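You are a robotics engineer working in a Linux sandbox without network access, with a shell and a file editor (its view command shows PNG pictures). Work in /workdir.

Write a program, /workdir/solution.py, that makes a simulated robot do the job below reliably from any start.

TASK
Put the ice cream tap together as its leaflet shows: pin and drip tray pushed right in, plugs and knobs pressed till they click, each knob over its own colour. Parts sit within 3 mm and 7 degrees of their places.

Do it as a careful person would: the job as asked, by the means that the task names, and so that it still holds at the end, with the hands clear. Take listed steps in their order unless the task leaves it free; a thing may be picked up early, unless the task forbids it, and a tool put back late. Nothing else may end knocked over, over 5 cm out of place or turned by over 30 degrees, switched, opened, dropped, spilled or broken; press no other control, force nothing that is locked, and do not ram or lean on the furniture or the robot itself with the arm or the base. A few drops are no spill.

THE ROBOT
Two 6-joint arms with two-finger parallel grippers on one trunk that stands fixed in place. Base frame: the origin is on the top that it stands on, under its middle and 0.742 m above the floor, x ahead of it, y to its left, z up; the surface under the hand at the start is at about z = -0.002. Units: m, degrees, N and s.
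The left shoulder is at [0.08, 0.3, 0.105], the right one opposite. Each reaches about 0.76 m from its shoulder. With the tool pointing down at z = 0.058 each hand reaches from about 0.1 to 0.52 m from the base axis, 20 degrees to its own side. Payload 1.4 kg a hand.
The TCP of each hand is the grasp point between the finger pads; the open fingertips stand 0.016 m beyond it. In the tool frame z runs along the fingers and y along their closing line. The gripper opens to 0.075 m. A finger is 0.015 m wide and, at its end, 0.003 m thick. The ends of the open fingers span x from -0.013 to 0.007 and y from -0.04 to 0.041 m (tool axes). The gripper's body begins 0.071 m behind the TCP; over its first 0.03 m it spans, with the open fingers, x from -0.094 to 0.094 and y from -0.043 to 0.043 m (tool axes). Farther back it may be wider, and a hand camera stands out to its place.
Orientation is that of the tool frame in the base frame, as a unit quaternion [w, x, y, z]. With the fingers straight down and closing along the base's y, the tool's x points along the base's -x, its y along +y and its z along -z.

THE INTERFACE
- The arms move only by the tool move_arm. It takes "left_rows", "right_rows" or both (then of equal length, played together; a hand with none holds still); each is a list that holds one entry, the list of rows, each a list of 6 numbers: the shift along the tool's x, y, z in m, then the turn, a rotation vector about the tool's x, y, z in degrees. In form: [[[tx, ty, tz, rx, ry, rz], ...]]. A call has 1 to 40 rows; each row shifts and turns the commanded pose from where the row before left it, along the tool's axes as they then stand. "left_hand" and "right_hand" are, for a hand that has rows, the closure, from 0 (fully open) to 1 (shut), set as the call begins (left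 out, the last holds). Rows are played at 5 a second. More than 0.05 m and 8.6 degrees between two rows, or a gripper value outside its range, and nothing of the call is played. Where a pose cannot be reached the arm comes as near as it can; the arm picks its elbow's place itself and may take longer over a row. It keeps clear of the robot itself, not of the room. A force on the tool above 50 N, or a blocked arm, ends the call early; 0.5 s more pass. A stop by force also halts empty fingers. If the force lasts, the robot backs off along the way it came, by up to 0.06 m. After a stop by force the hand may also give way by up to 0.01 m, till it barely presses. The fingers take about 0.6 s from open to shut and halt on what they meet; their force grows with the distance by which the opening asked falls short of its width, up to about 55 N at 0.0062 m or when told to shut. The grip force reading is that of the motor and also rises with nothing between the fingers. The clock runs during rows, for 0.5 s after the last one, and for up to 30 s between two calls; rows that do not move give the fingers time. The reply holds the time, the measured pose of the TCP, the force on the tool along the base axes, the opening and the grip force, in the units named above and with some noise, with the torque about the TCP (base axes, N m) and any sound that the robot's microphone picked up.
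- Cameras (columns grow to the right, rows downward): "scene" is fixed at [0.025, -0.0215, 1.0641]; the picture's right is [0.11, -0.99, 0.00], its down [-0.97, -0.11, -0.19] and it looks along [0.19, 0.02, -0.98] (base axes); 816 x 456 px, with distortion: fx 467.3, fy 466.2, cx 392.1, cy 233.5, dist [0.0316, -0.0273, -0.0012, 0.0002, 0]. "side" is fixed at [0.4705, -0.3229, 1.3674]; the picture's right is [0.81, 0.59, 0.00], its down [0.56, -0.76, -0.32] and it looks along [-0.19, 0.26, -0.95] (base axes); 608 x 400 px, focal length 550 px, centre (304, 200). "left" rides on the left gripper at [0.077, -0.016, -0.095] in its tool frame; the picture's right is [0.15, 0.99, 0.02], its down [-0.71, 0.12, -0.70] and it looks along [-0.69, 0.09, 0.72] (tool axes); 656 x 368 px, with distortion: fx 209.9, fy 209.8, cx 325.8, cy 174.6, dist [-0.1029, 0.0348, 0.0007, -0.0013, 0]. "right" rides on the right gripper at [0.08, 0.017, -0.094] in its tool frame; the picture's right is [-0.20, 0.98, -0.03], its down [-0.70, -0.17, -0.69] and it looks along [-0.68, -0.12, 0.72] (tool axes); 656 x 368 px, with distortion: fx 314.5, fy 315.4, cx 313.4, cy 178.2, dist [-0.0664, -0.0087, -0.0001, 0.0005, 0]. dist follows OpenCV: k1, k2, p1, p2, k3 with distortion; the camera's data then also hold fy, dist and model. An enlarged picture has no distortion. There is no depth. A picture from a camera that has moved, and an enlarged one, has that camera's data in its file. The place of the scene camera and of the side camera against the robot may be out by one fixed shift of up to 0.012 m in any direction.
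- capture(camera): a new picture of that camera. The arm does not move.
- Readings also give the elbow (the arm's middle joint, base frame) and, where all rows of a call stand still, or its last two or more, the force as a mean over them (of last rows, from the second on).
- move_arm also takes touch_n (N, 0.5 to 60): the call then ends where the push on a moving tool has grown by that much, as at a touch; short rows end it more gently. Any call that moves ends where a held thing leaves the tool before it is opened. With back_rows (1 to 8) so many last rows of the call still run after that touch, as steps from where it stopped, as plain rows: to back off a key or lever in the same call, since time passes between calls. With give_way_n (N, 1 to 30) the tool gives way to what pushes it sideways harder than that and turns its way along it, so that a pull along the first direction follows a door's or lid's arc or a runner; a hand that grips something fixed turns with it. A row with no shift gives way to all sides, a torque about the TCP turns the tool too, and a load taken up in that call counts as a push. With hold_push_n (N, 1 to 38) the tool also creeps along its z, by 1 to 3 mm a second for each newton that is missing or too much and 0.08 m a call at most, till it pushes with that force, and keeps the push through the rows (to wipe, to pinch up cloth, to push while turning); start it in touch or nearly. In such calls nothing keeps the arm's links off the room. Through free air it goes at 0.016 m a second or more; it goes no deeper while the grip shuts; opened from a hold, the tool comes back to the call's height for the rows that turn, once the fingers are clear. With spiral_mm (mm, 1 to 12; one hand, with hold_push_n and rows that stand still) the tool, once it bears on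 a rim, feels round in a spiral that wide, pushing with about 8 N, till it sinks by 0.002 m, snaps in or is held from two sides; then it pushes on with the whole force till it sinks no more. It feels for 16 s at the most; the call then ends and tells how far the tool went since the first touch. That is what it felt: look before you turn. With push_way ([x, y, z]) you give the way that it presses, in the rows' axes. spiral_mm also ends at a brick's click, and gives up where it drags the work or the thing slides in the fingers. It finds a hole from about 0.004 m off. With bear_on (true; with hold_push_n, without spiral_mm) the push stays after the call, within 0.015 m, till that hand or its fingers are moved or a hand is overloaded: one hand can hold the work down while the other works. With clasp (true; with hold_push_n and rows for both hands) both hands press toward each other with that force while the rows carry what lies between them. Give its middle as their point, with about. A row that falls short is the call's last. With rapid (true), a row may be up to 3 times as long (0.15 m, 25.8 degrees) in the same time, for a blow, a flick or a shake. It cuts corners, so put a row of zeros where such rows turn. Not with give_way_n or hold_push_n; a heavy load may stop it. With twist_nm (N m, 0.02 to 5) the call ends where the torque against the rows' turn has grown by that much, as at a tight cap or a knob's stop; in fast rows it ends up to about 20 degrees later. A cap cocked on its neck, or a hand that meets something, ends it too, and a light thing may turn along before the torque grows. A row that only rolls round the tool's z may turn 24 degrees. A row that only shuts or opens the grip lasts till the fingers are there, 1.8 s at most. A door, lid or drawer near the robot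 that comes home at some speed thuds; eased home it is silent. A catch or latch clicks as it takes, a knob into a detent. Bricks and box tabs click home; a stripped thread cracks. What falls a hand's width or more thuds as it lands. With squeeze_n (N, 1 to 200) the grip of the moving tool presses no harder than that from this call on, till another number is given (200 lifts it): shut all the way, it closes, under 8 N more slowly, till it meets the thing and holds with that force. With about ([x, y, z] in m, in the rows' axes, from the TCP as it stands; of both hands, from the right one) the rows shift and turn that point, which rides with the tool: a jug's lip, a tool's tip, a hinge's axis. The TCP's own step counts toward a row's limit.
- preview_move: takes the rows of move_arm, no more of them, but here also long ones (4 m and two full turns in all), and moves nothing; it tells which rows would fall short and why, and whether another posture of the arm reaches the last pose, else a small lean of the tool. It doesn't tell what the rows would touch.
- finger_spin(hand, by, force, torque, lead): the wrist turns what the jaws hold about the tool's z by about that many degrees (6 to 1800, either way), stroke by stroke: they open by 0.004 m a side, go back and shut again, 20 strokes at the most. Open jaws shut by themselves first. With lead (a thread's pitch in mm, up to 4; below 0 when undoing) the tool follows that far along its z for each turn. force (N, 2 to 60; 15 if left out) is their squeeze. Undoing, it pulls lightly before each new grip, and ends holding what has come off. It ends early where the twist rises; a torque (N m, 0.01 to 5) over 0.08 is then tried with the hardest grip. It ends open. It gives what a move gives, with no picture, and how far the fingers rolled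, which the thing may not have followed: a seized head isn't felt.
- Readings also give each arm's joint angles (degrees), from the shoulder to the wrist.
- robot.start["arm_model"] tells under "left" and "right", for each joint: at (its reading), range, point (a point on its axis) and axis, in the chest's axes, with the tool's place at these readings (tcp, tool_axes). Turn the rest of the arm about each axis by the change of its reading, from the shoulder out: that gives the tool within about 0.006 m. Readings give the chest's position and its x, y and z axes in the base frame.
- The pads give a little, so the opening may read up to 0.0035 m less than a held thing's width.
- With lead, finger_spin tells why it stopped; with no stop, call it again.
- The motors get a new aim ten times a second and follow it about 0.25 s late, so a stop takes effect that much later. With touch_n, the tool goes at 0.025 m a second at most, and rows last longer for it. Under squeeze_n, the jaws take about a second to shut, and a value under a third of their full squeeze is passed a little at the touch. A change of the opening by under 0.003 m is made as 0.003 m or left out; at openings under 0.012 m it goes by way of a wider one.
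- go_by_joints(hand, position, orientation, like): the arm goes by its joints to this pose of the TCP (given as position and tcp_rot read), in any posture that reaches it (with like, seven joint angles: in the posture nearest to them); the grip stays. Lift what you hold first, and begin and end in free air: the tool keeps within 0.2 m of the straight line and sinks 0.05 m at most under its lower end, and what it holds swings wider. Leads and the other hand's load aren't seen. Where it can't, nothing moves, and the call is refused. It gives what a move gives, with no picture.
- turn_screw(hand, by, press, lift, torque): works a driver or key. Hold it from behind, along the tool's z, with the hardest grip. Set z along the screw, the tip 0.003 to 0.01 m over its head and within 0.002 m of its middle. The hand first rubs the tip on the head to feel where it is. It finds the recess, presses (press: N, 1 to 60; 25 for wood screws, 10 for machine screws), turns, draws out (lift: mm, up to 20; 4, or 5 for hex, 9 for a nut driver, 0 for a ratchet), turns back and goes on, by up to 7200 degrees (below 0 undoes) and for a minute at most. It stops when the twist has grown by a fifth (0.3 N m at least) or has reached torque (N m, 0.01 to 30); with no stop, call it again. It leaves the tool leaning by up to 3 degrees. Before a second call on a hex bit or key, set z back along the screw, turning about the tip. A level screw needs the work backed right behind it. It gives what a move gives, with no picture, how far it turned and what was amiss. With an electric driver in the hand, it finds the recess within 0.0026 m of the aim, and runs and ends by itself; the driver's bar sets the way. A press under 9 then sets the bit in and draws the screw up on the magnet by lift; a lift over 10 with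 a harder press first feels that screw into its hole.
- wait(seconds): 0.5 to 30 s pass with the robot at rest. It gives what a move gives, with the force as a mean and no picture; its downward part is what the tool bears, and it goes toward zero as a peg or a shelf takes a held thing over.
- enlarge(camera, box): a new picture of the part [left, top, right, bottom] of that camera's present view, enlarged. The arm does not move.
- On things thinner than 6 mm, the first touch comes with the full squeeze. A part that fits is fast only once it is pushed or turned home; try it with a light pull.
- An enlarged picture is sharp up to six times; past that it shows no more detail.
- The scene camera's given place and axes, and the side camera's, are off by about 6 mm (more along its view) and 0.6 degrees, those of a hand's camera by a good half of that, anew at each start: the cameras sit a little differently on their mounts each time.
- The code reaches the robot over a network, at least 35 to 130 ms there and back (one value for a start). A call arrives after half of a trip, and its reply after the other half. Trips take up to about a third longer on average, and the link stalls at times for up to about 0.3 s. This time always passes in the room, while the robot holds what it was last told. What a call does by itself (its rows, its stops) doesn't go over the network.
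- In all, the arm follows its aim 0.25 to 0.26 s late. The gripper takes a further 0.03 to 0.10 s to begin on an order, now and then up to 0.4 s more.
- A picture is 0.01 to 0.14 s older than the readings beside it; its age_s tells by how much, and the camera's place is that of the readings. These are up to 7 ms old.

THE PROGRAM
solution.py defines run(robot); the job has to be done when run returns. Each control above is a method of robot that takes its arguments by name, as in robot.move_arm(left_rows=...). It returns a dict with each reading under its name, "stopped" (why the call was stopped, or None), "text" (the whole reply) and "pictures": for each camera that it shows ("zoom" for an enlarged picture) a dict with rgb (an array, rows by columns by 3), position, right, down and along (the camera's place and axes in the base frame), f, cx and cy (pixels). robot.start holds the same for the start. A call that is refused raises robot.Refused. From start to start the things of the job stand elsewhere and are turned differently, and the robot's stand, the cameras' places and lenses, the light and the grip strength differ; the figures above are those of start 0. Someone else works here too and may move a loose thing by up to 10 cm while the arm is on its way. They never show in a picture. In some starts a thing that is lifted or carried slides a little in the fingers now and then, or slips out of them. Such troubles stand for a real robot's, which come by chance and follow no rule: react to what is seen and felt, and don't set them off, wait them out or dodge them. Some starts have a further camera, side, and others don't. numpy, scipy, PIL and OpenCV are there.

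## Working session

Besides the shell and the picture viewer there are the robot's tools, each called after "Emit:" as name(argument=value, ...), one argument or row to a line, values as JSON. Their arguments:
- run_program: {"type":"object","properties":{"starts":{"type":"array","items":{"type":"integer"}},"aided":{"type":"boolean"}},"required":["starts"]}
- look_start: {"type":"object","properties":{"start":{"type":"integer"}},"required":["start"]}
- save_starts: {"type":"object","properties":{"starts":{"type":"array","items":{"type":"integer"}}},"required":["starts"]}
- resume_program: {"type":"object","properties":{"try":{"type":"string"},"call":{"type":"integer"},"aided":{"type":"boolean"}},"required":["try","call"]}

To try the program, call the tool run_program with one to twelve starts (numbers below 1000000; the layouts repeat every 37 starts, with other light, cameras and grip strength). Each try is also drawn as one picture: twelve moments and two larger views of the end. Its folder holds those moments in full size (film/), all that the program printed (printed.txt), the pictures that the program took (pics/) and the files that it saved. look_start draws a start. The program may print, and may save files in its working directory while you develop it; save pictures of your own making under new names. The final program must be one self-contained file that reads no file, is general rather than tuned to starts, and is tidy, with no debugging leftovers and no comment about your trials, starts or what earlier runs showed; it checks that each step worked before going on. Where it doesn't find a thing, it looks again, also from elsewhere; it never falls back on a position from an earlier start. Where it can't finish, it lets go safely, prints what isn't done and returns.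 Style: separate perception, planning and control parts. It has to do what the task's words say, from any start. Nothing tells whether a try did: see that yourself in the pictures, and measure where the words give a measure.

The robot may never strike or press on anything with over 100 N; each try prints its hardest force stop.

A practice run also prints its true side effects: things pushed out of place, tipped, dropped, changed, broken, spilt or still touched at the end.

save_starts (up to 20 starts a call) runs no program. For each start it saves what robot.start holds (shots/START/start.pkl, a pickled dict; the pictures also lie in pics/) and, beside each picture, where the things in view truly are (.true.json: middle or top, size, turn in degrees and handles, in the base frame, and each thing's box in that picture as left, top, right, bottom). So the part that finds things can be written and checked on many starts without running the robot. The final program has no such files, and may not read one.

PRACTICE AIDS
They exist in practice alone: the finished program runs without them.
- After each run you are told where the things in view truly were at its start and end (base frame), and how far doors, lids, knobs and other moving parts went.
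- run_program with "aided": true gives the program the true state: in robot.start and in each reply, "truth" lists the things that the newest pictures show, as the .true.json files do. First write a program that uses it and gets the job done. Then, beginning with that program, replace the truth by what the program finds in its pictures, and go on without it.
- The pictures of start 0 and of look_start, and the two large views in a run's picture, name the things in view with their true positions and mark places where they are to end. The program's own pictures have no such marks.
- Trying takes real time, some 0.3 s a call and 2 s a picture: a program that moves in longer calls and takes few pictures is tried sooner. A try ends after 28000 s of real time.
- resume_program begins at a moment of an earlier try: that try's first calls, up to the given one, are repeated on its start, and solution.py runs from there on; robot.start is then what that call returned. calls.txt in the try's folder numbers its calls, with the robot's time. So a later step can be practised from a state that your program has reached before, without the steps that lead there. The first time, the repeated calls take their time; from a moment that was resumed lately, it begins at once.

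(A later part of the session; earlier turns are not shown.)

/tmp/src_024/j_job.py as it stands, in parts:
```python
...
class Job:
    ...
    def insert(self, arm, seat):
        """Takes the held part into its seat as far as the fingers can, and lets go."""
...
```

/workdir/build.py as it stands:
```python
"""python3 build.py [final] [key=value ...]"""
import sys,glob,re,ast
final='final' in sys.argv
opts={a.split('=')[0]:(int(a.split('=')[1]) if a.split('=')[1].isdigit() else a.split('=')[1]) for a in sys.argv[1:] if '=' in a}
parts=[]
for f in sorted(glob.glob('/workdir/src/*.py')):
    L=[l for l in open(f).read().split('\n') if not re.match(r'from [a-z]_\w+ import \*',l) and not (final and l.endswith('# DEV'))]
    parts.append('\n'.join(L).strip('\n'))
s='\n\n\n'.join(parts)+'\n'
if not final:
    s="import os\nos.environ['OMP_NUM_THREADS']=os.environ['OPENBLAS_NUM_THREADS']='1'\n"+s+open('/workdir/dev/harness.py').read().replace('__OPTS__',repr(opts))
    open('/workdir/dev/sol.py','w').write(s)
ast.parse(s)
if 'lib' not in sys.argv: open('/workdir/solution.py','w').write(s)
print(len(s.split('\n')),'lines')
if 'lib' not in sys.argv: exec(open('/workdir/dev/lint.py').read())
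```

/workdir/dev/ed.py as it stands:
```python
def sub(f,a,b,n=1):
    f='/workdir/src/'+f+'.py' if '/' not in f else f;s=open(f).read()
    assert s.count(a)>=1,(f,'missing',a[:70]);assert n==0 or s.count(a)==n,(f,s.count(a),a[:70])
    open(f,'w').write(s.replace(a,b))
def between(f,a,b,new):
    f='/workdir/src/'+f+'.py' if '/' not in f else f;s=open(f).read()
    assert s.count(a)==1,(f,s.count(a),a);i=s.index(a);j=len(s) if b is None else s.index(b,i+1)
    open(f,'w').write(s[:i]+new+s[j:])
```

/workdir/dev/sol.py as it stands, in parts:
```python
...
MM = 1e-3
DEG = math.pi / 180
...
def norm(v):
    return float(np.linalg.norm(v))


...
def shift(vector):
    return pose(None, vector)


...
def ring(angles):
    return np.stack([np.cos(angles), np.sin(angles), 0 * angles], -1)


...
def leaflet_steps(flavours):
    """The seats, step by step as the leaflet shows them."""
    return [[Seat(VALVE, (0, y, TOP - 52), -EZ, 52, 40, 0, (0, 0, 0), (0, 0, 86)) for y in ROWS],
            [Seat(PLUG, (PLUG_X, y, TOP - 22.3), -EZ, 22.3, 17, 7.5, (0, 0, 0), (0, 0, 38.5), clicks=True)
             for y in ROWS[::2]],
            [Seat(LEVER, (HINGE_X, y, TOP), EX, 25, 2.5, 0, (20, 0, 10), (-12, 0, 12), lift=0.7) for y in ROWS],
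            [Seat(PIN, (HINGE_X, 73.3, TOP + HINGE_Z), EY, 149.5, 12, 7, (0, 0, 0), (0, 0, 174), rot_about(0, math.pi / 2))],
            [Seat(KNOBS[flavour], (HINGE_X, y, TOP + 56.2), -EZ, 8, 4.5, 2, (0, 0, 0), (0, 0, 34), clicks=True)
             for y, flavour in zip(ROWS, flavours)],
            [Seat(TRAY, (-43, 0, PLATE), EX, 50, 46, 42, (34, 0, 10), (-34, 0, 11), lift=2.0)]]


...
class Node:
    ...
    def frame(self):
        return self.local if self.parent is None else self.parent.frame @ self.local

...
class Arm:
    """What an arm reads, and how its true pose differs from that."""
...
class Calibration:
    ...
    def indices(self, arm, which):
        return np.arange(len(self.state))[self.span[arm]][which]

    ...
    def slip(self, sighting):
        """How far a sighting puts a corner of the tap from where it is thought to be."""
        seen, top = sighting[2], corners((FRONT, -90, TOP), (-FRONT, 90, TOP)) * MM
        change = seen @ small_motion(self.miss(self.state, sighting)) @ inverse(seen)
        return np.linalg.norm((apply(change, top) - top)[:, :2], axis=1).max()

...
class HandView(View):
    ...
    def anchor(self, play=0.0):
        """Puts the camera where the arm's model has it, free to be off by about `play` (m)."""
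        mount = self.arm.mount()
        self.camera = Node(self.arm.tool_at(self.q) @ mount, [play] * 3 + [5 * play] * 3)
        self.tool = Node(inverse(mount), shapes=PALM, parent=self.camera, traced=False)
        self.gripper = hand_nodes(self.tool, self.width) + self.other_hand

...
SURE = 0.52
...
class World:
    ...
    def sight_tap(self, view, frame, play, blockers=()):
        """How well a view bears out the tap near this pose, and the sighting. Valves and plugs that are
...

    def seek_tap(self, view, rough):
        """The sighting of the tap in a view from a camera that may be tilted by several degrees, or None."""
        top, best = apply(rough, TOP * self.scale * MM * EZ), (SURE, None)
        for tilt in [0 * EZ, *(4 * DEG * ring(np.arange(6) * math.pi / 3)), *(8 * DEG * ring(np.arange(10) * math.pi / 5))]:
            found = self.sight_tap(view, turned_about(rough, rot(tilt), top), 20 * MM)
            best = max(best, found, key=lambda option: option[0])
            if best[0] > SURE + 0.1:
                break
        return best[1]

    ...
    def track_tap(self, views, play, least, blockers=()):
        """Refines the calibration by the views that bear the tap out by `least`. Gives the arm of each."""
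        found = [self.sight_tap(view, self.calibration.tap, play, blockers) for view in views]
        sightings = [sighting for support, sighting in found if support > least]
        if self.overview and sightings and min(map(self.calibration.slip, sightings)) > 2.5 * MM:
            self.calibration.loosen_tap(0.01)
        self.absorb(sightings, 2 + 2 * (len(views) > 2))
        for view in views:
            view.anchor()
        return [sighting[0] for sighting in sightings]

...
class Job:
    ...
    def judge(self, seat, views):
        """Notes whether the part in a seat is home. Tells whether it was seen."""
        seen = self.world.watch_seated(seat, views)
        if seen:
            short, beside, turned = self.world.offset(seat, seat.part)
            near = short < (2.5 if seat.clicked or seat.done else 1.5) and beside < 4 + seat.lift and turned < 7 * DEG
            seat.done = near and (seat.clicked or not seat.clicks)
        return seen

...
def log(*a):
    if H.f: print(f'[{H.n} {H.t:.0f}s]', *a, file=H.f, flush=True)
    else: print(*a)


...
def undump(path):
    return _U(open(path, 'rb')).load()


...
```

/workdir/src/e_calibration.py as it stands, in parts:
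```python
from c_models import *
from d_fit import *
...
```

```bash
cd /workdir && python3 - <<'E'
import sys; sys.path.insert(0,'dev')
from ed import *
sub('c_models',"EX, 50, 46, 42,","EX, 50, 43.5, 42,")
E
cat dev/lg.sh; W=150 dev/lg.sh 24 56 150 300 | grep -v "travel\| tap " | head -70; echo; W=150 dev/lg.sh 24 42 640 790 | grep -v "travel\| tap " | head -70
```

```text
#!/bin/bash
# lg.sh run start [from] [to]
awk -v a=${3:-0} -v b=${4:-99999} '{n=substr($1,2)+0; if(substr($1,1,1)!="[" || (n>=a && n<=b)) print}' /workdir/runs/$(printf %03d $1)_start$2/dbg/log.txt | grep -v "${SKIP:-  feed\|  tap \|travel\|CHECKP\|\] cal}" | sed 's/  */ /g; s/\[ /[/g; s/array//g; s/np.float64//g' | cut -c1-${W:-170}
[150 294s] held 0.49 50 [1. 0.4 -2.6 -0.2 0.7 0.2] [-1. 10. 33. -59. -6. -31. -78.]
[150 294s] offset [1.563 5.134 0.794]
[157 302s] seated 0.45 68 [1.005 5.296 0.339]
[163 309s] seated 0.46 72 [2.387 5.391 0.079]
[170 318s] press 6.0 [-4.5 -1.3 1.9] [-1.5 -0.1 -7.6] [0.2 -0. -0.1]
[171 319s] press 12.0 [-4.5 0. 7.5] [-2.4 -0.9 -8.7] [0.1 0.6 0.1]
[176 323s] seated 0.46 73 [2.174 5.534 0.116]
[184 332s] press 5.0 [-3.7 -0.4 0.3] [-1.3 -0.1 -6.8] [0. 0.2 0. ]
[185 334s] press 10.0 [-1.6 -1.5 5.3] [-1.6 -0.4 -7.8] [0. 0.5 0.1]
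[186 335s] press 15.0 [-2.2 -0.4 11.6] [-2.1 -0.5 -9. ] [0. 0.8 0.1]
[187 336s] press 20.0 [1. -0.3 18.3] [-3.4 -0.7 -10.4] [0.1 1.1 0.1]
[188 338s] press 25.0 [1.1 0.1 22.4] [-4.7 -0.8 -12.4] [0. 1.3 0.1]
[193 342s] seated 0.44 73 [2.045 5.562 0.251]
[201 352s] press 5.714285714285714 [-0.7 -1.1 3.3] [-0.8 0.4 -7. ] [0.1 -0.2 -0.3]
[202 353s] press 11.428571428571429 [1.5 -1.4 8.4] [-1.6 0.1 -7.8] [0.1 0.1 -0.2]
[203 354s] press 17.142857142857142 [-0.9 -0.3 13.3] [-2.6 0.6 -9.2] [0. 0.6 -0.2]
[204 356s] press 22.857142857142858 [0.8 -1. 21.3] [-3.4 -0.2 -11.8] [0.1 1.1 -0.1]
[205 357s] press 28.571428571428573 [3.2 0. 26.7] [-3.5 -0.7 -16.4] [0. 1.5 0. ]
[206 358s] press 34.285714285714285 [2.3 -1. 33.7] [-3.5 -0.8 -17.6] [0.2 1. -0. ]
[207 360s] press 40.0 [2.5 0.2 38.6] [-4. -0.7 -18.6] [0.3 1.1 -0.1]
[212 365s] seated 0.43 74 [1.938 5.566 0.328]
[212 365s] SETBACK the valve does not go home
[265 490s] seated 0.7 72 [-0.483 0.029 0.098]
[265 490s] checked valve False True True
[267 490s] seated 0.56 77 [-0.562 0.043 0.198]
[267 490s] checked valve True True True
[267 490s] stock [('valve', 0.72), ('valve', 0.74), ('drip ', 0.9), ('valve', 0.71), ('plug', 0.76), ('plug', 0.74), ('vanil', 0.58), ('berry', 0.65),
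[272 539s] recognise lever 0.63 1.0 [0.381 -0.194 0.01 ] (0.63, ([1.6, 2.3, 0.2, -0. , -0. , -5.8]))
[272 539s] transfer valve [0. 0. 62.6] right 1.7 lean 50 None
[274 549s] recognise valve 0.65 1.0 [0.396 -0.499 0.042] (0.65, ([-1.3, 0.7, 0.4, -0.2, -0. , -2.5]))
[280 559s] picked valve miss 1.1 width 25.2
[283 562s] held 0.57 86 [-1.9 0.3 -0.1 -0. -1. 0. ] [61. 109. 100. -51. -22. -17. -32.]
[289 576s] twin valve 223 16
[289 576s] held 0.62 140 [-0.4 -0.1 0.1 0.1 0.5 -0.1] [223. 221.]
[289 576s] offset [66.634 1.635 0.552]
[291 580s] settled 0.2
[293 580s] held 0.6 133 [-0.3 0.3 0.1 -0.1 0.3 0. ] [205. 203.]
[293 580s] offset [56.429 1.331 0.304]

[652 1001s] held 0.41 24 [-0. -0.2 -0.8 0. 1.8 -0.1] [7. 15. -23. 5. -35. -19. -10.]
[652 1001s] offset [9.094 5.448 2.258]
[659 1008s] seated 0.39 32 [8.22 5.414 1.567]
[665 1023s] seated 0.56 72 [8.664 5.278 1.679]
[673 1032s] press 6.0 [4.1 -2.5 -1.3] [-6.4 13.2 2.5] [0.5 1.5 0. ]
[678 1035s] seated 0.54 60 [-0.335 5.266 1.792]
[684 1042s] press 4.5 [-4.6 -1.9 0.4] [-2.8 5.9 0.6] [0.1 -0.6 -0.1]
[685 1043s] press 9.0 [-1.1 -5.3 1.1] [-3.7 6.4 0.6] [0.3 -0.3 -0.2]
[690 1047s] seated 0.54 59 [-0.352 5.262 1.711]
[700 1057s] press 4.5 [-3.3 -3.6 0.4] [-2.4 6.2 -1.4] [0.2 -0.2 -0. ]
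[701 1059s] press 9.0 [-1.6 -6.8 0. ] [-2.4 6.8 -0.5] [0.2 0. 0.1]
[706 1062s] seated 0.53 60 [-0.306 5.207 1.752]
[706 1062s] SETBACK the pin does not go home
[759 1179s] seated 0.7 104 [0.1 0.131 0.139]
[759 1179s] checked lever True True True
[761 1179s] seated 0.61 141 [0.128 0.059 0.18 ]
[761 1179s] checked lever True True True
[763 1179s] seated 0.66 133 [0.042 0.469 0.305]
[763 1179s] checked lever True True True
[765 1179s] seated 0.6 69 [-0.362 0.186 0.28 ]
[765 1179s] checked pin False True True
[765 1179s] stock [('valve', 0.76), ('valve', 0.65), ('valve', 0.54), ('plug', 0.65), ('plug', 0.59), ('lever', 0.55), ('lever', 0.57), ('lever', 0.57
[765 1179s] transfer cocoa knob [-33. -55. 170.8] left 0.8 lean -165 (72, ([0.125, -0.075, 0.008]), (0.03226170428626456), 0.01)
[768 1197s] recognise cocoa knob 0.6 -0.0 [0.464 0.146 0.008] (0.6, ([0.2, -0.8, 0.6, -1. , 0. , -0. ]))
[776 1207s] picked cocoa knob miss 0.5 width 31.7
[779 1209s] held 0.56 77 [-0.1 0.1 -0.2 0. 0. -0. ] [41. 39. 26. 39. 38. -28. -27.]
[783 1217s] held 0.57 77 [-0.1 0.1 0.1 0. 0. -0. ] [41. 42. 37. 40. -37. -39. -36.]
```

```bash
cd /workdir && SKIP="travel\|CHECKP" W=130 dev/lg.sh 24 56 110 163 | tail -50; grep "\] cal" runs/024_start56/dbg/log.txt | cut -c1-70;  echo; SKIP="travel\|CHECKP" W=130 dev/lg.sh 24 42 590 665 | tail -52;  grep "\] cal" runs/024_start42/dbg/log.txt | cut -c1-70
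```

```text
[111 244s] recognise valve 0.72 1.0 [0.512 -0.245 0.041] (0.72, ([-1.3, -0.7, -0.1, 0.2, -0. , -2.9]))
[113 247s] feed 12.0 reached 18.3 push 0.4 behind -4.8 [3.3 -0.4 -0.9 0.3 1.2 0.1]
[114 248s] feed 24.0 reached 20.9 push 0.1 behind -2.6 [-1.3 -0. 0.4 0.1 0.1 0. ]
[115 250s] feed 34.0 reached 34.1 push 0.3 behind -2.6 [0.4 -0.2 -0.1 -0.2 -0.4 0.1]
[116 251s] feed 40.0 reached 37.6 push -0.5 behind 0.3 [1.1 -0.4 -0.3 -0.1 -0.2 -0. ]
[118 254s] picked valve miss 0.8 width 25.5
[121 256s] held 0.6 80 [-1.2 0.3 0.8 0.5 0.1 -0.1] [94. 111. 112. 20. -20. -28. -24.]
[127 268s] tap right 0.76 310 [-0.5 -0.5 0.3 0. -0. 0.2]
[127 268s] tap left 0.28 335 [-0.7 1.1 1.7 0.4 -0.2 0.2]
[127 268s] twin valve 70 -51
[127 268s] held 0.44 133 [2. 0.4 -0.6 0. 0.2 -0. ] [65. 70. 60. -81. -74. -88. -105.]
[127 268s] offset [68.187 2.086 0.281]
[129 273s] settled 0.5
[131 273s] tap right 0.77 317 [-0.2 -0. -0.1 -0. 0. 0.1]
[131 273s] tap left 0.26 328 [-0.3 0. 1.3 0.2 -0.2 0.1]
[131 273s] held 0.41 134 [0.2 0.2 -0.1 0.2 -0.1 -0. ] [38. 45. 20. -82. -79. -74. -105.]
[131 273s] offset [56.115 0.395 0.173]
[132 276s] feed 2.1 reached 2.2 push -1.9 behind 0.5 [0. 0.2 -0. 0.1 -0.2 0.1]
[133 277s] feed 4.1 reached 4.8 push -1.2 behind 1.1 [-0.1 0.2 0. -0.1 -0.1 0.2]
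[134 278s] feed 6.2 reached 4.9 push -1.5 behind 1.8 [-0.2 0.3 0.1 -0.1 -0.1 -0.2]
[135 280s] feed 8.7 reached 11.1 push 0.2 behind 1.1 [1.3 0.2 -0.5 0.1 0.5 0. ]
[136 281s] feed 11.8 reached 13.5 push -0.8 behind 0.9 [1.2 0.7 -0.4 0. 0.5 -0.1]
[137 282s] feed 15.4 reached 16.2 push 0.8 behind 0.8 [1.4 -0.1 -0.5 0. 0.3 0.1]
[138 283s] feed 19.5 reached 20.5 push -0.7 behind 0.5 [1.4 0.1 -0.5 -0. 0.4 0.1]
[139 284s] feed 24.6 reached 24.3 push -0.9 behind 0.6 [1.1 0.1 -0.4 -0. 0.5 0.1]
[140 285s] feed 29.7 reached 31.5 push -0.1 behind -1.4 [1.3 -0.1 -0.5 -0.1 0.5 0.1]
[141 286s] feed 34.9 reached 34.5 push -3.7 behind -0.8 [1.6 -0.1 -0.6 0. 0.2 0.1]
[142 287s] feed 40.0 reached 40.2 push -1.9 behind -1.4 [1.3 0.3 -0.5 -0. 0.4 0. ]
[143 288s] feed 45.1 reached 46.1 push -0.7 behind -2.3 [1.5 0.1 -0.5 0. 0.5 0. ]
[144 289s] feed 50.3 reached 50.5 push -0.9 behind -3.0 [1.3 0.2 -0.5 -0. 0.4 0. ]
[145 290s] feed 55.4 reached 54.0 push -1.5 behind -1.8 [1.4 0.3 -0.5 -0. 0.3 0. ]
[146 291s] feed 58.0 reached 57.7 push -1.0 behind -2.5 [1.8 -0.1 -0.6 0. -0.1 0.1]
[147 293s] feed 58.0 reached 58.3 push -4.1 behind 0.5 [2. 0.3 -0.7 -0. 0.1 -0.1]
[150 294s] tap right 0.74 345 [-0.7 0.3 0.1 0.2 -0. 0.1]
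[150 294s] tap left 0.26 306 [-0. -0.5 1.1 0.1 -0.2 -0.1]
[150 294s] held 0.49 50 [1. 0.4 -2.6 -0.2 0.7 0.2] [-1. 10. 33. -59. -6. -31. -78.]
[150 294s] offset [1.563 5.134 0.794]
[157 302s] tap right 0.75 356 [-0.3 -0.3 0. 0.1 0. 0. ]
[157 302s] tap left 0.29 320 [-0.6 0.1 0.7 0.2 -0.3 0.3]
[157 302s] seated 0.45 68 [1.005 5.296 0.339]
[163 309s] tap right 0.74 363 [1.5 0. -0.1 -0. 0.3 -0.1]
[163 309s] tap left 0.28 337 [-1.2 0.8 0.8 0.3 -0.2 0.2]
[163 309s] seated 0.46 72 [2.387 5.391 0.079]
[56 126s] cal [ 0.433 -0.354 -0.003  0.145  1.027] [-0.6 -0.3  0.  -0.
[261 478s] cal [ 0.432 -0.355 -0.003  0.143  1.024] [-0.5 -0.2  0.  -0
[736 1266s] cal [ 0.43  -0.354 -0.002  0.144  1.022] [-0.6 -0.2  0.5 -

[604 947s] held 0.45 129 [0.7 0.5 -1.2 -0.2 1.1 -0.2] [70. 55. 61. 43. -33. -43. -22.]
[604 947s] offset [164.848 7.85 1.244]
[607 953s] settled 0.9
[608 954s] settled 2.9
[611 957s] settled 0.5
[613 957s] tap left 0.63 184 [0.5 0.5 -0.3 0.1 -0.1 -0.1]
[613 957s] held 0.46 127 [0.2 0.3 -0.1 -0. 0.2 0.2] [70. 36. 67. -22. -21. 18. -35.]
[613 957s] offset [154.106 1.169 0.346]
[614 960s] feed 1.9 reached 1.0 push 1.6 behind 0.3 [0.1 0.7 0.5 -0.1 0.2 -0. ]
[615 961s] feed 3.8 reached 3.5 push 1.3 behind 0.7 [-0.1 -0.5 -0.8 0.2 0.1 -0.1]
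[616 962s] feed 5.7 reached 6.0 push -0.6 behind 0.4 [-0.1 0.2 -0.4 -0.1 -0. -0.2]
[617 963s] feed 8.1 reached 7.4 push 0.8 behind 1.1 [-0. 0.3 -0.2 -0.1 0.1 -0. ]
[618 964s] feed 10.9 reached 9.9 push 1.6 behind 1.0 [0. 0.4 0. -0.1 0.4 0.2]
[619 965s] feed 14.2 reached 11.4 push 1.4 behind 2.7 [-0.1 -0.1 -0.3 -0. 0.6 0.2]
[620 966s] feed 18.0 reached 16.3 push 1.6 behind 3.5 [0. -0.7 0.1 0.3 0.5 -0.1]
[621 967s] feed 22.8 reached 21.1 push 1.3 behind 2.0 [0.1 -0. 0.4 0.2 0.5 0.2]
[622 968s] feed 27.5 reached 26.0 push 1.9 behind 2.4 [-0. -0. -0.1 0.1 0.6 0.2]
[623 969s] feed 32.2 reached 31.2 push 1.5 behind 3.5 [-0. 0.3 -0.2 -0. 0.6 0.3]
[624 970s] feed 37.0 reached 34.4 push 2.1 behind 5.8 [0. -0.1 0.2 0.1 0.4 0.2]
[625 971s] feed 41.7 reached 40.9 push 1.1 behind 1.8 [-0.1 -0.6 -0.3 0.1 0.7 0.1]
[626 972s] feed 46.5 reached 43.1 push 1.5 behind 4.7 [-0.1 -0.2 -0.3 0.1 0.7 0.2]
[627 973s] feed 51.2 reached 47.6 push 0.9 behind 3.1 [-0. -0.6 -0.3 0.1 0.8 -0. ]
[628 974s] feed 56.0 reached 53.0 push 0.4 behind 4.9 [-0.1 -0.6 -0.3 0.1 0.7 0. ]
[629 975s] feed 60.7 reached 57.8 push 2.1 behind 7.2 [-0.1 -0.4 -0.5 0.2 0.7 0.2]
[630 976s] feed 65.4 reached 62.9 push 1.4 behind 2.4 [-0.1 -0. -0.4 0.1 0.9 0.2]
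[631 977s] feed 70.2 reached 69.0 push 2.1 behind 3.5 [0.1 -0.3 0.8 -0.1 0.3 0.1]
[632 978s] feed 74.9 reached 72.4 push 0.6 behind 2.2 [0. -0.6 0.2 0.1 0.6 -0.1]
[633 979s] feed 79.7 reached 77.2 push 0.3 behind 3.1 [-0. -0.4 -0.2 0.2 0.8 0.1]
[634 980s] feed 84.4 reached 82.9 push 0.9 behind 4.6 [-0. 0.1 -0.1 0.2 0.6 0.3]
[635 981s] feed 89.1 reached 88.0 push 1.4 behind 5.8 [0. 0.1 0.2 0.1 0.4 0.3]
[636 982s] feed 93.9 reached 90.8 push 2.0 behind 3.0 [-0. -0.3 -0.3 0.2 0.8 0.3]
[637 983s] feed 98.6 reached 96.4 push 0.4 behind 4.5 [0. -0.5 0. 0.1 0.6 -0. ]
[638 984s] feed 103.4 reached 99.2 push 3.7 behind 4.6 [-0.1 -0.9 -0.6 0.3 1. -0.2]
[639 985s] feed 108.1 reached 103.3 push 3.0 behind 7.7 [0. -0.5 0.2 0.1 0.4 0.2]
[640 986s] feed 112.9 reached 110.5 push 0.8 behind 4.6 [0.1 -0.9 0.3 0.2 0.5 -0.1]
[641 987s] feed 117.6 reached 112.3 push 4.6 behind 7.7 [-0.1 -0.5 -0.4 0.3 1.1 -0.2]
[642 988s] feed 122.3 reached 121.5 push 2.4 behind 5.7 [0.1 -0.3 0.3 0.1 0.2 0.1]
[644 995s] feed 127.1 reached 129.4 push -0.0 behind 0.1 STIR [0.2 -0.9 1.3 -0.5 0.2 0. ]
[646 997s] feed 131.8 reached 130.0 push -0.4 behind 2.6 [0.1 -0.4 0.4 0.5 0.6 0.1]
[647 998s] feed 136.6 reached 134.6 push 1.9 behind 4.6 [0.1 -0.2 0.3 0.3 0.5 -0. ]
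[648 999s] feed 139.4 reached 139.2 push 1.9 behind 4.3 [0.1 -0.2 0.6 0.2 0.2 0.1]
[649 1000s] feed 139.4 reached 138.0 push 0.1 behind 3.1 [0.2 -0.7 0.8 0.2 0.2 0.2]
[652 1001s] tap right 0.63 209 [-1.1 -0.7 1.3 0. -0.3 0.1]
[652 1001s] tap left 0.62 338 [-0.4 -0.1 0. -0. 0.1 0.2]
[652 1001s] held 0.41 24 [-0. -0.2 -0.8 0. 1.8 -0.1] [7. 15. -23. 5. -35. -19. -10.]
[652 1001s] offset [9.094 5.448 2.258]
[659 1008s] tap right 0.62 292 [-0.1 1.2 0.8 0.2 0.1 -0. ]
[659 1008s] tap left 0.64 379 [0.2 -0.2 -0.1 -0. -0. 0.1]
[659 1008s] seated 0.39 32 [8.22 5.414 1.567]
[665 1023s] tap right 0.64 351 [0.8 1.2 -0.3 -0. -0. 0.2]
[665 1023s] tap left 0.62 264 [0.1 0.1 0.3 0. -0.1 -0. ]
[665 1023s] seated 0.56 72 [8.664 5.278 1.679]
[56 124s] cal [ 0.421 -0.022 -0.004  0.262  0.949] [ 0.5 -0.7  0.2 -0.
[755 1168s] cal [ 0.42  -0.023 -0.003  0.257  0.949] [ 0.5 -0.4  0.  -
```

```bash
cd /workdir; grep -n "43.5" src/c_models.py; python3 dev/m.py 330 1500 runs/024_start56/dbg/0157_seated.jpg runs/024_start42/dbg/0690_seated.jpg; cat src/e_calibration.py
```

```text
130:            [Seat(TRAY, (-43, 0, PLATE), EX, 50, 43.5, 42, (34, 0, 10), (-34, 0, 11), lift=2.0)]]
from c_models import *
from d_fit import *

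# ======================================================================================
# Perception: where the hands and their cameras truly are, learnt from pictures of the tap
# ======================================================================================


def camera_pose(picture):
    u, _, v = np.linalg.svd(np.array([picture['right'], picture['down'], picture['along']], float).T)
    return pose(u @ v, picture['position'])


class Arm:
    """What an arm reads, and how its true pose differs from that."""

    # The errors: joint offsets, joint play that fades as the arm moves on, sag under the arm's own
    # weight, the twist of the arm's foot, and the twist of the camera on its bracket.
    OFFSET, PLAY, SAG, FOOT, BRACKET = (slice(k, k + 6) for k in range(0, 30, 6))
    SPREAD = np.concatenate([np.array([1.5, 1.5, 1.5, 3, 3, 4]) * DEG, np.array([1, 1, 1, 2, 2, 2]) * 0.08 * DEG,
                             np.array([0.01, 0.2, 0.2, 0.6, 0.6, 0.6]) * DEG,
                             [3 * MM] * 3, [0.7 * DEG] * 3, [4 * MM] * 3, [0.4 * DEG] * 3])
    LINK_WEIGHTS = np.array([0, 10, 9, 4.5, 4, 7])

    def __init__(self, hand, start):
        self.hand, self.lens = hand, start['pictures'][hand]
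        self.mirror = np.ones(6) if hand == 'left' else np.array([-1.0, 1, 1, 1, -1, -1])
        self.kinematics = Kinematics(start['arm_model'][hand], np.array(start['chest position']))
        self.errors, self.white, self.held = np.zeros(len(self.SPREAD)), np.ones(3), None
        self.note(start)
        self.bracket = inverse(self.read) @ camera_pose(self.lens)

    def note(self, reply):
        w, x, y, z = reply[self.hand + '_tcp_rot']
        tool = pose(Rotation.from_quat([x, y, z, w]).as_matrix(), reply[self.hand + '_position'])
        self.angles = list(reply[self.hand + '_joint angles'])
        self.q = self.kinematics.posture(self.angles, tool)
        self.read = self.kinematics.forward(self.q)
        assert norm((tool - self.read)[:3, 3]) < 0.002, (tool, self.read)  # DEV
        self.width = reply[self.hand + '_width']
        self.force = np.array(reply[self.hand + '_force'])

    def bend(self, q, errors):
        """True joint angles less the read ones."""
        tool, points, axes = self.kinematics.chain(q)
        centres = (points + np.concatenate([points[..., 1:, :], tool[..., None, :3, 3]], -2)) / 2
        moments = np.flip(np.cumsum(np.flip(centres * self.LINK_WEIGHTS[:, None], -2), -2), -2)
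        levers = moments - points * np.cumsum(self.LINK_WEIGHTS[::-1])[::-1, None]
        torques = levers[..., 0] * axes[..., 1] - levers[..., 1] * axes[..., 0]
        return errors[self.OFFSET] + errors[self.PLAY] + errors[self.SAG] * torques

    def foot(self, errors):
        return shift(self.kinematics.base) @ small_motion(errors[self.FOOT]) @ shift(-self.kinematics.base)

    def tool_at(self, q, errors=None):
        errors = self.errors if errors is None else errors
        return self.foot(errors) @ self.kinematics.forward(q + self.bend(q, errors))

    def mount(self, errors=None):
        return self.bracket @ small_motion((self.errors if errors is None else errors)[self.BRACKET])

    def joints_for(self, tools, rounds=2):
        """The joint readings at which the tool truly has these poses, and the room left to a limit."""
        tools = inverse(self.foot(self.errors)) @ tools
        q, room = self.kinematics.solve(tools, self.bend(np.array([0, 0.3, 0, 1, 0, 0]), self.errors))
        for _ in range(rounds):
            q, room = self.kinematics.solve(tools, self.bend(q, self.errors))
        return q, room

    @property
    def tool(self):
        return self.tool_at(self.q)


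class Calibration:
    """One estimate, with its covariance, of the tap's place, turn and size and of both arms' errors."""

    NOISE = np.diag([0.15 * MM] * 3 + [0.04 * DEG] * 3) ** 2

    def __init__(self, arms):
        count = len(Arm.SPREAD)
        self.span = {arm: slice(5 + i * count, 5 + (i + 1) * count) for i, arm in enumerate(arms)}
        self.state = np.concatenate([[0, 0, 0, 0, 1.0]] + [arm.errors for arm in arms])
        self.covariance = np.diag(np.concatenate([[1, 1, 0.01, 3, 0.05]] + [Arm.SPREAD] * len(arms)) ** 2)
        for arm in arms:
            arm.errors = self.state[self.span[arm]]

    @property
    def tap(self):
        return pose(rot_about(2, self.state[3]), self.state[:3])

    @property
    def scale(self):
        return float(self.state[4])

    def indices(self, arm, which):
        return np.arange(len(self.state))[self.span[arm]][which]

    def set_bracket(self, arm, camera):
        at = self.indices(arm, Arm.BRACKET)
        self.state[at] = twist_between(arm.bracket, camera.frame)
        self.covariance[np.ix_(at, at)] = camera.covariance[:6, :6] + 9 * self.NOISE

    def travelled(self, arm, angle):
        at, kept = self.indices(arm, Arm.PLAY), math.exp(-angle / 0.8)
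        self.state[at] *= kept
        self.covariance[at] *= kept
        self.covariance[:, at] *= kept
        self.covariance[at, at] += (1 - kept ** 2) * Arm.SPREAD[Arm.PLAY] ** 2

    def loosen_tap(self, distance):
        self.covariance[[0, 1, 3], [0, 1, 3]] += np.array([distance, distance, distance / 0.1]) ** 2

    def miss(self, state, sighting):
        """The twist from where a camera was seen to be, against the tap, to where a state puts it."""
        arm, q, seen, _ = sighting
        errors = state[self.span[arm]]
        camera = inverse(pose(rot_about(2, state[3]), state[:3])) @ arm.tool_at(q, errors) @ arm.mount(errors)
        camera[:3, 3] /= state[4]
        return twist_between(seen, camera)

    def slip(self, sighting):
        """How far a sighting puts a corner of the tap from where it is thought to be."""
        seen, top = sighting[2], corners((FRONT, -90, TOP), (-FRONT, 90, TOP)) * MM
        change = seen @ small_motion(self.miss(self.state, sighting)) @ inverse(seen)
        return np.linalg.norm((apply(change, top) - top)[:, :2], axis=1).max()

    def absorb(self, sightings, rounds=2):
        """Takes in sightings: arm, joint readings, camera pose against a tap of usual size, its covariance."""
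        state, prior = self.state.copy(), np.linalg.inv(self.covariance)
        normal = prior
        for turn in range(rounds):
            normal, target = prior.copy(), prior @ (self.state - state)
            for sighting in sightings:
                miss, slopes = self.miss(state, sighting), np.zeros((6, len(state)))
                for k in np.r_[:5, self.span[sighting[0]]]:
                    slopes[:, k] = (self.miss(state + 1e-6 * (np.arange(len(state)) == k), sighting) - miss) / 1e-6
                stale = norm(sighting[1] - sighting[0].q) > 3 * DEG
                weight = np.linalg.inv(sighting[3] + self.NOISE * (20 if stale else 1))
                if turn >= rounds / 2:
                    weight /= 1 + miss @ weight @ miss / 30
                normal += slopes.T @ weight @ slopes
                target -= slopes.T @ weight @ miss
            state += np.linalg.solve(normal, target)
        self.state[:], self.covariance = state, np.linalg.inv(normal)


def hand_nodes(tool, width):
    """A hand's node and those of its fingers, as things that block the view."""
    return [tool] + [Node(shift(EY * side * width / 2), shapes=shapes, parent=tool, traced=False)
                     for side, shapes in FINGERS.items()]


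class HandView(View):
    """A picture from a hand's camera, with both hands where they then were."""

    def __init__(self, arm, picture, other):
        super().__init__(picture, arm.white, None)
        self.arm, self.width = arm, arm.width
        self.q = arm.kinematics.solve(camera_pose(picture) @ inverse(arm.bracket))[0]
        self.other_hand = hand_nodes(Node(other.tool, shapes=PALM + WRIST, traced=False), other.width)
        self.anchor()

    def anchor(self, play=0.0):
        """Puts the camera where the arm's model has it, free to be off by about `play` (m)."""
        mount = self.arm.mount()
        self.camera = Node(self.arm.tool_at(self.q) @ mount, [play] * 3 + [5 * play] * 3)
        self.tool = Node(inverse(mount), shapes=PALM, parent=self.camera, traced=False)
        self.gripper = hand_nodes(self.tool, self.width) + self.other_hand

    def sighting(self, tap):
        seen = inverse(tap.frame) @ self.camera.frame
        seen[:3, 3] /= tap.scale
        return self.arm, self.q, seen, self.camera.covariance[:6, :6]


def colour_cast(views):
    """The colour that these views give to what is grey, which most of a room is."""
    colours = np.concatenate([view.rgb[::6, ::6].reshape(-1, 3) for view in views])
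    colours = colours[(colours.mean(1) > np.median(colours) * 0.7) & (colours.max(1) < 250)]
    return np.median(colours / colours.mean(1, keepdims=True), 0)


def find_bracket(arm, views):
    """The camera's pose on the tool, from the fingers as views with different backgrounds show them."""
    camera = Node(arm.bracket, Arm.SPREAD[Arm.BRACKET])
    plain = copy.copy(views[0])
    plain.camera, plain.rgb = camera, sum(view.rgb for view in views) / len(views)
    fingers = [Node(shift(EY * side * plain.width / 2), shapes=shapes) for side, shapes in FINGERS.items()]
    fit([plain], fingers, 10 * MM)
    return camera


def dark_discs(view, height):
    """Place and radius of the dark, round patches in a view, taken to lie at that height."""
    grey, found = view.rgb.mean(2), []
    bright = cv2.blur(cv2.dilate(grey, np.ones((61, 61))), (31, 31))
    for outline in cv2.findContours((grey < 0.42 * bright).astype(np.uint8), cv2.RETR_LIST, cv2.CHAIN_APPROX_NONE)[0]:
        if len(outline) >= 12:
            flat = (view.on_level(outline[:, 0], height)[:, :2] / MM).astype(np.float32)
            (x, y), radius = cv2.minEnclosingCircle(flat)
            if 4 < radius < 20 and cv2.contourArea(flat) > 0.5 * math.pi * radius ** 2:
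                found.append((x * MM + 1j * y * MM, radius * MM))
    return np.array([f[0] for f in found], complex), np.array([f[1] for f in found])


def hole_patterns(places, radii, scale):
    """The few best ways to pair discs with four or five of the tap's holes: pairs, origin, turn and growth."""
    holes, patterns = (HOLES[:, 0] + 1j * HOLES[:, 1]) * scale * MM, []
    for (i, j), (a, b) in itertools.product(itertools.permutations(range(len(places)), 2), ((0, 2), (0, 4), (2, 3))):
        turn = (places[j] - places[i]) / (holes[b] - holes[a])
        if 0.7 < abs(turn) < 1.4:
            origin = places[i] - turn * holes[a]
            misses = np.hypot(np.abs((origin + turn * holes)[:, None] - places),
                              1.5 * (HOLES[:, 2:] * scale * MM * abs(turn) - radii)) / (12 * MM)
            pairs = tuple((hole, row.argmin()) for hole, row in enumerate(misses) if row.min() < 1)
            if len(pairs) >= 4:
                patterns.append((np.minimum(misses.min(1), 1.2).sum(), pairs, origin, turn))
    distinct = {}
    for _, pairs, origin, turn in sorted(patterns, key=lambda pattern: pattern[0]):
        distinct.setdefault(pairs, (np.array(pairs), origin, turn))
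    return list(distinct.values())[:3]


def spot_tap(view, table, scale):
    """The tap's rough pose from the pattern of its five holes in one view, or None."""
    height, eye, best = table + TOP * scale * MM, view.camera.frame[:3, 3], (12.0, None)
    places, radii = dark_discs(view, height)
    for pairs, origin, turn in hole_patterns(places, radii, scale):
        top = pose(rot_about(2, np.angle(turn)), eye + (np.array([origin.real, origin.imag, height]) - eye) / abs(turn))
        holes, discs = HOLES[pairs[:, 0]] * [1, 1, 0] * scale * MM, places[pairs[:, 1]]

        def misses(twist):
            flat = view.on_level(view.project(apply(top @ small_motion(twist), holes)), height)
            return np.r_[(flat[:, 0] - discs.real) / MM, (flat[:, 1] - discs.imag) / MM, twist[3:5] / (6 * DEG)]

        found = least_squares(misses, np.zeros(6), loss='soft_l1')
        frame = top @ small_motion(found.x) @ shift(-EZ * TOP * scale * MM)
        best = min(best, (found.cost + 3 * (len(HOLES) - len(pairs)), frame), key=lambda option: option[0])
    return best[1]
```

View /workdir/tmp/m.png

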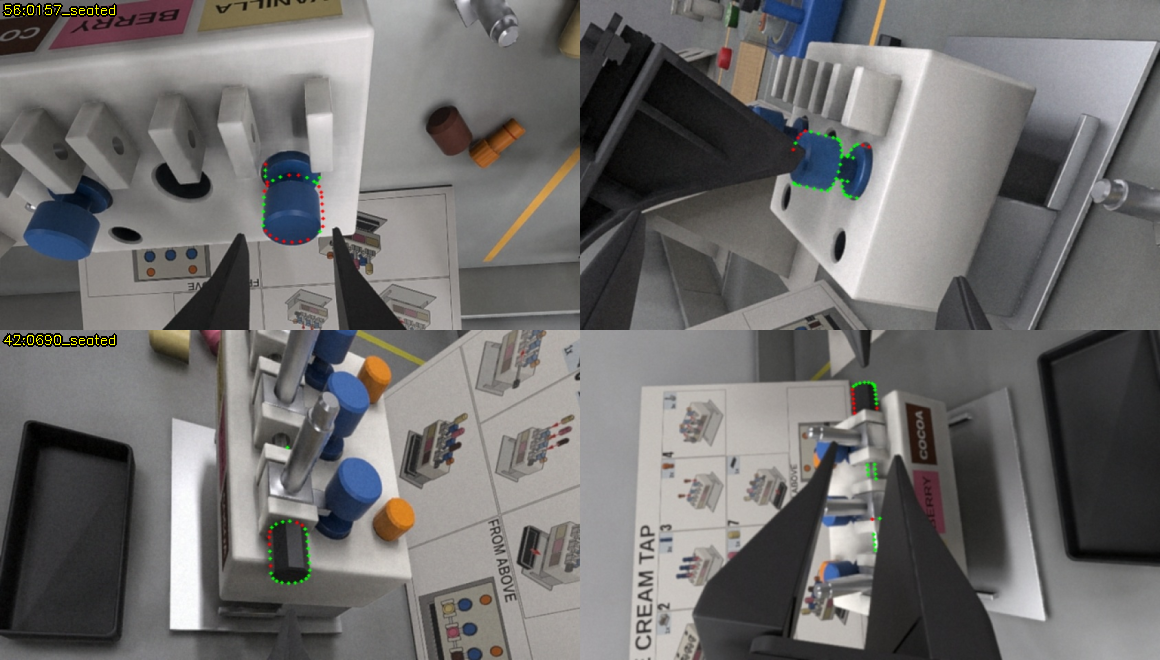

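```bash
cd /workdir && cat > dev/t_wide.py <<'E'
import sys,glob,re
sys.path.insert(0,'/workdir/dev')
from sol import *
import sol
cv2.setNumThreads(1)
sol.log=lambda *a:None
files=[]
for d in sorted(sum([glob.glob('runs/%s_start*'%r) for r in sys.argv[1:]],[])):
    last=-99; n=lo=0
    for l in open(d+'/dbg/log.txt'):
        m=re.match(r'\[(\d+) \S+\s+tap (\w+) (\S+) (\d+)',l)
        if m:
            c=int(m[1]); f=glob.glob(d+'/dbg/%04d_watch_*.pkl'%c)
            if f:
                n+=1
                if float(m[3])<0.46:
                    lo+=1
                    if c>last+25: files.append((f[0],m[2],m[3],m[4]))
                    last=c
    print(d[5:],lo,n,end='; ')
print(len(files))
for f,hand,s,n in files:
    w,a,k=undump(f)
    views=a[0] if 'held' in f else a[1]
    v=[v for v in views if v.arm.hand==hand]
    if not v: continue
    v=v[0]
    out=[]
    for play in (4,10,20):
        sup,si=w.sight_tap(v,w.calibration.tap,play*MM)
        out.append('%.2f/%.1f'%(sup,w.calibration.slip(si)/MM))
    v.anchor()
    best=(0,None)
    for d in ring(np.arange(6)*math.pi/3)@v.camera.frame[:3,:3].T*5*MM:
        best=max(best,w.sight_tap(v,shift(d)@w.calibration.tap,10*MM),key=lambda o:o[0])
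    if best[1]: out.append('multi %.2f/%.1f'%(best[0],w.calibration.slip(best[1])/MM))
    print(f[5:].replace('/dbg/',' ').replace('_watch','')[:-4],hand,s,n,*out)
E
python3 build.py lib; timeout 550 python3 dev/t_wide.py 023 024
```

```text
2981 lines
023_start15 4 144; 023_start16 5 133; 023_start17 3 146; 023_start18 2 154; 023_start3 0 161; 023_start37 0 140; 023_start38 1 158; 023_start43 19 195; 023_start46 3 155; 023_start47 4 142; 023_start51 8 173; 023_start56 18 239; 024_start16 7 133; 024_start39 3 146; 024_start40 0 161; 024_start41 4 142; 024_start42 10 158; 024_start44 1 136; 024_start45 0 152; 024_start48 2 142; 024_start49 5 158; 024_start50 4 141; 024_start52 2 136; 024_start56 9 166; 39
023_start15 0914_held left 0.42 348 0.51/1.1 0.51/1.2 0.51/1.3 multi 0.51/0.9
023_start16 0237_held left 0.36 238 0.37/3.0 0.41/2.7 0.41/2.6 multi 0.49/3.4
023_start16 0884_held left 0.44 359 0.59/0.5 0.59/0.6 0.59/0.6 multi 0.60/0.9
023_start17 0340_held left 0.44 238 0.45/1.1 0.45/1.3 0.46/1.3 multi 0.47/1.7
023_start17 0999_held left 0.45 311 0.64/0.3 0.64/0.4 0.64/0.4 multi 0.51/4.2
023_start18 0365_held left 0.2 241 0.20/1.7 0.31/6.1 0.44/6.1 multi 0.53/6.6
023_start38 0417_held left 0.44 178 0.44/0.8 0.48/0.8 0.49/0.8 multi 0.36/4.4
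023_start43 0329_held left 0.41 192 0.43/0.6 0.43/0.6 0.43/0.6 multi 0.51/1.8
023_start43 1075_held left 0.43 276 0.60/2.0 0.60/2.4 0.58/2.0 multi 0.43/3.8
023_start46 0256_held left 0.45 151 0.45/0.6 0.45/0.6 0.45/0.6 multi 0.45/0.6
023_start46 0772_held left 0.43 89 0.42/0.6 0.47/0.6 0.48/0.5 multi 0.49/0.5
023_start46 1020_seated left 0.34 54 0.00/3.0 0.00/6.7 0.00/8.0
023_start47 0271_held right 0.45 189 0.45/1.1 0.46/1.5 0.46/1.3 multi 0.49/2.8
023_start47 0961_held left 0.44 331 0.58/0.3 0.58/0.5 0.58/0.6 multi 0.55/1.6
023_start51 0297_held left 0.45 94 0.52/0.8 0.53/0.7 0.51/1.4 multi 0.57/1.6
023_start51 1134_held left 0.41 146 0.41/1.0 0.41/1.1 0.41/1.2 multi 0.45/5.0
023_start51 1202_held left 0.44 263 0.59/2.0 0.62/2.4 0.61/2.5 multi 0.44/4.4
023_start56 1054_held left 0.44 313 0.54/0.7 0.54/0.7 0.54/0.8 multi 0.52/0.6
023_start56 1240_held left 0.43 318 0.51/0.9 0.52/1.2 0.52/1.2 multi 0.52/1.0
024_start16 0347_seated left 0.45 154 0.45/0.6 0.45/0.7 0.45/0.7 multi 0.45/0.7
024_start16 0470_held left 0.45 343 0.45/0.1 0.45/0.1 0.45/0.1 multi 0.45/0.1
024_start16 0917_held left 0.43 357 0.59/0.6 0.59/0.6 0.59/0.5 multi 0.60/0.9
024_start39 0928_held left 0.45 380 0.55/0.5 0.54/0.6 0.54/0.6 multi 0.58/0.3
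024_start41 0306_held left 0.45 202 0.45/0.4 0.47/0.4 0.47/0.4 multi 0.56/1.1
024_start41 0713_held left 0.44 58 0.49/3.0 0.50/4.1 0.45/5.7 multi 0.50/4.1
024_start41 0911_held left 0.39 297 0.65/3.4 0.65/3.5 0.65/3.5 multi 0.65/3.3
024_start42 0497_held right 0.12 504 0.12/2.5 0.12/6.0 0.13/10.2 multi 0.64/13.6
024_start42 0906_seated left 0.4 142 0.45/0.9 0.46/1.0 0.47/1.1 multi 0.37/3.4
024_start42 1014_held left 0.41 357 0.50/0.6 0.50/0.6 0.50/0.6 multi 0.52/0.8
024_start44 1015_seated right 0.45 92 0.42/2.6 0.45/2.7 0.47/3.8 multi 0.58/6.7
024_start48 0325_held left 0.43 236 0.53/1.6 0.53/1.6 0.53/1.6 multi 0.52/1.6
024_start48 0789_held left 0.43 152 0.54/1.5 0.55/1.5 0.55/1.5 multi 0.53/1.3
024_start49 0903_held right 0.28 179 0.28/2.5 0.31/4.3 0.39/8.3 multi 0.69/2.3
024_start49 1107_held left 0.42 231 0.63/1.1 0.63/1.4 0.63/1.3 multi 0.51/5.5
024_start50 1050_held left 0.43 314 0.57/0.9 0.53/1.4 0.58/1.3 multi 0.44/1.6
024_start50 1097_seated left 0.45 355 0.59/0.5 0.59/0.6 0.59/0.5 multi 0.45/2.6
024_start52 0942_held left 0.45 247 0.64/0.3 0.65/0.4 0.65/0.4 multi 0.55/3.7
024_start56 0127_held left 0.28 335 0.28/2.1 0.31/3.4 0.30/4.2 multi 0.72/5.6
024_start56 1221_seated right 0.4 55 0.00/1.6 0.00/10.3 0.00/12.1
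```

```bash
cd /workdir && python3 - <<'E'
import sys; sys.path.insert(0,'dev')
from ed import *
sub('g_world','''        found = [self.sight_tap(view, self.calibration.tap, play, blockers) for view in views]
        sightings =''','''        found = [self.sight_tap(view, self.calibration.tap, play, blockers) for view in views]
        if self.overview and len(views) <= 2:
            found = [(0 < first[0] <= least and self.sight_tap_anew(view, blockers)) or first for view, first in zip(views, found)]
        sightings =''')
sub('g_world','''    def seek_tap(self, view, rough):''','''    def sight_tap_anew(self, view, blockers):
        """Seeks the tap all round the place where a view fails to show it. Gives None unless it is surely
        found; if so, the arm has more play in this posture than usual."""
        moves = 5 * MM * ring(np.arange(6) * math.pi / 3) @ view.camera.frame[:3, :3].T
        found = [self.sight_tap(view, shift(move) @ self.calibration.tap, 10 * MM, blockers) for move in moves]
        best = max(found, key=lambda option: option[0])
        if best[0] < SURE:
            return None
        self.calibration.loosen_arm(view.arm, 0.5 * DEG)
        return best

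    def seek_tap(self, view, rough):''')
sub('e_calibration','''    def miss(self, state, sighting):''','''    def loosen_arm(self, arm, angle):
        at = self.indices(arm, Arm.PLAY)
        self.covariance[at, at] += angle ** 2

    def miss(self, state, sighting):''')
sub('j_job','''            near = short < (2.5 if seat.clicked or seat.done else 1.5) and beside < 4 + seat.lift and turned < 7 * DEG
''','''            in_line = beside < 3.2 + seat.lift + 0.03 * norm(seat.lead - seat.tail) and turned < 7 * DEG
            near = in_line and short < (2.5 if seat.clicked or seat.done else 1.5)
''')
E
python3 build.py lib
cat > dev/t_wide2.py <<'E'
import sys
sys.path.insert(0,'/workdir/dev')
from sol import *
cv2.setNumThreads(1)
for f in sys.argv[1:]:
    w,a,k=undump(f); name=os.path.basename(f)[5:-4]
    views=a[0] if 'held' in f else a[1]
    print(f)
    w.track_tap(views,4*MM,0.38); print('again'); w.track_tap(views,4*MM,0.38)
    getattr(w,name)(*a,**k)
E
python3 dev/t_wide2.py runs/024_start56/dbg/0127_watch_held.pkl runs/024_start42/dbg/0497_watch_held.pkl runs/024_start49/dbg/0903_watch_held.pkl runs/023_start18/dbg/0365_watch_held.pkl 2>&1 | cut -c1-110 | grep -A4 "again\|runs" | grep -v "^--"
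```

```text
2999 lines
runs/024_start56/dbg/0127_watch_held.pkl
  tap right 0.76 310 [-0.4 -0.1 -0.1 -0.1  0.   0.1]
  tap left 0.28 333 [-0.7  0.8  1.4  0.3 -0.2  0.2]
  tap left 0.24 352 [ -2.6 -10.6  -0.8  -1.4   0.8   0.9]
  tap left 0.17 335 [-1.4  1.   4.5 -0.2  0.3  0.6]
again
  tap right 0.76 310 [-0.3 -0.1 -0.1 -0.   0.   0.1]
  tap left 0.28 333 [-0.9  3.3  2.2 -0.1 -0.2  0.3]
  tap left 0.23 350 [-3.1 -6.2 -0.2 -1.7  1.   0.7]
  tap left 0.17 333 [-1.5  4.7  5.6 -0.4  0.4  0.5]
runs/024_start42/dbg/0497_watch_held.pkl
  tap left 0.63 421 [-0.2 -0.4 -0.1 -0.1  0.   0.1]
  tap right 0.12 503 [-0.1 -0.7  2.   0.  -0.1 -0. ]
  tap right 0.64 502 [ 5.6  3.4 -4.5  0.5  0.9 -0.9]
  tap right 0.18 504 [-2.3  2.7 -5.5 -0.4  0.4  0.5]
again
  tap left 0.63 421 [-0.3 -0.3 -0.  -0.1  0.1  0.1]
  tap right 0.12 500 [ 0.5 -1.1  5.1 -0.1 -1.7  0.6]
  tap right 0.64 503 [ 5.2  1.8 -0.4  0.2 -0.6 -0.4]
  tap right 0.18 505 [-2.5  1.  -1.5 -0.7 -1.1  1. ]
runs/024_start49/dbg/0903_watch_held.pkl
  tap left 0.62 236 [-1.4  0.7  0.4  0.2  0.3  0.1]
  tap right 0.28 178 [-0.3 -0.3 -1.7  0.1 -0.1  0.1]
  tap right 0.25 190 [ 1.3 -1.8 -0.5 -0.2  0.5 -0.3]
  tap right 0.22 187 [ 5.1  6.3 -4.6  0.1  0.2 -1. ]
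again
  tap left 0.62 237 [-1.2  0.7  0.3  0.2  0.2  0.1]
  tap right 0.28 178 [ 0.6  1.2 -2.3 -0.6 -0.5  0. ]
  tap right 0.26 193 [ 2.6  0.2  0.3 -0.7  0.1 -0.4]
  tap right 0.24 190 [ 6.1  6.4 -7.8 -1.  -0.3 -0.9]
runs/023_start18/dbg/0365_watch_held.pkl
  tap left 0.2 241 [-1.   1.8  1.6  0.1  0.3  0. ]
  tap right 0.58 333 [ 0.1 -0.  -0.2 -0.   0.  -0. ]
  tap left 0.53 236 [5.2 4.3 0.5 0.4 0.1 0.6]
  tap left 0.54 236 [5.2 4.3 0.5 0.4 0.1 0.6]
again
  tap left 0.23 246 [-3.2 -1.1 -0.2 -0.2  0.3 -0.8]
  tap right 0.58 335 [-0.2 -0.1 -0.1 -0.   0.1 -0. ]
  tap left 0.53 236 [ 0.5  0.4 -0.1  0.2 -0.1 -0.3]
  tap left 0.53 236 [ 0.5  0.4 -0.1  0.2 -0.  -0.3]
```

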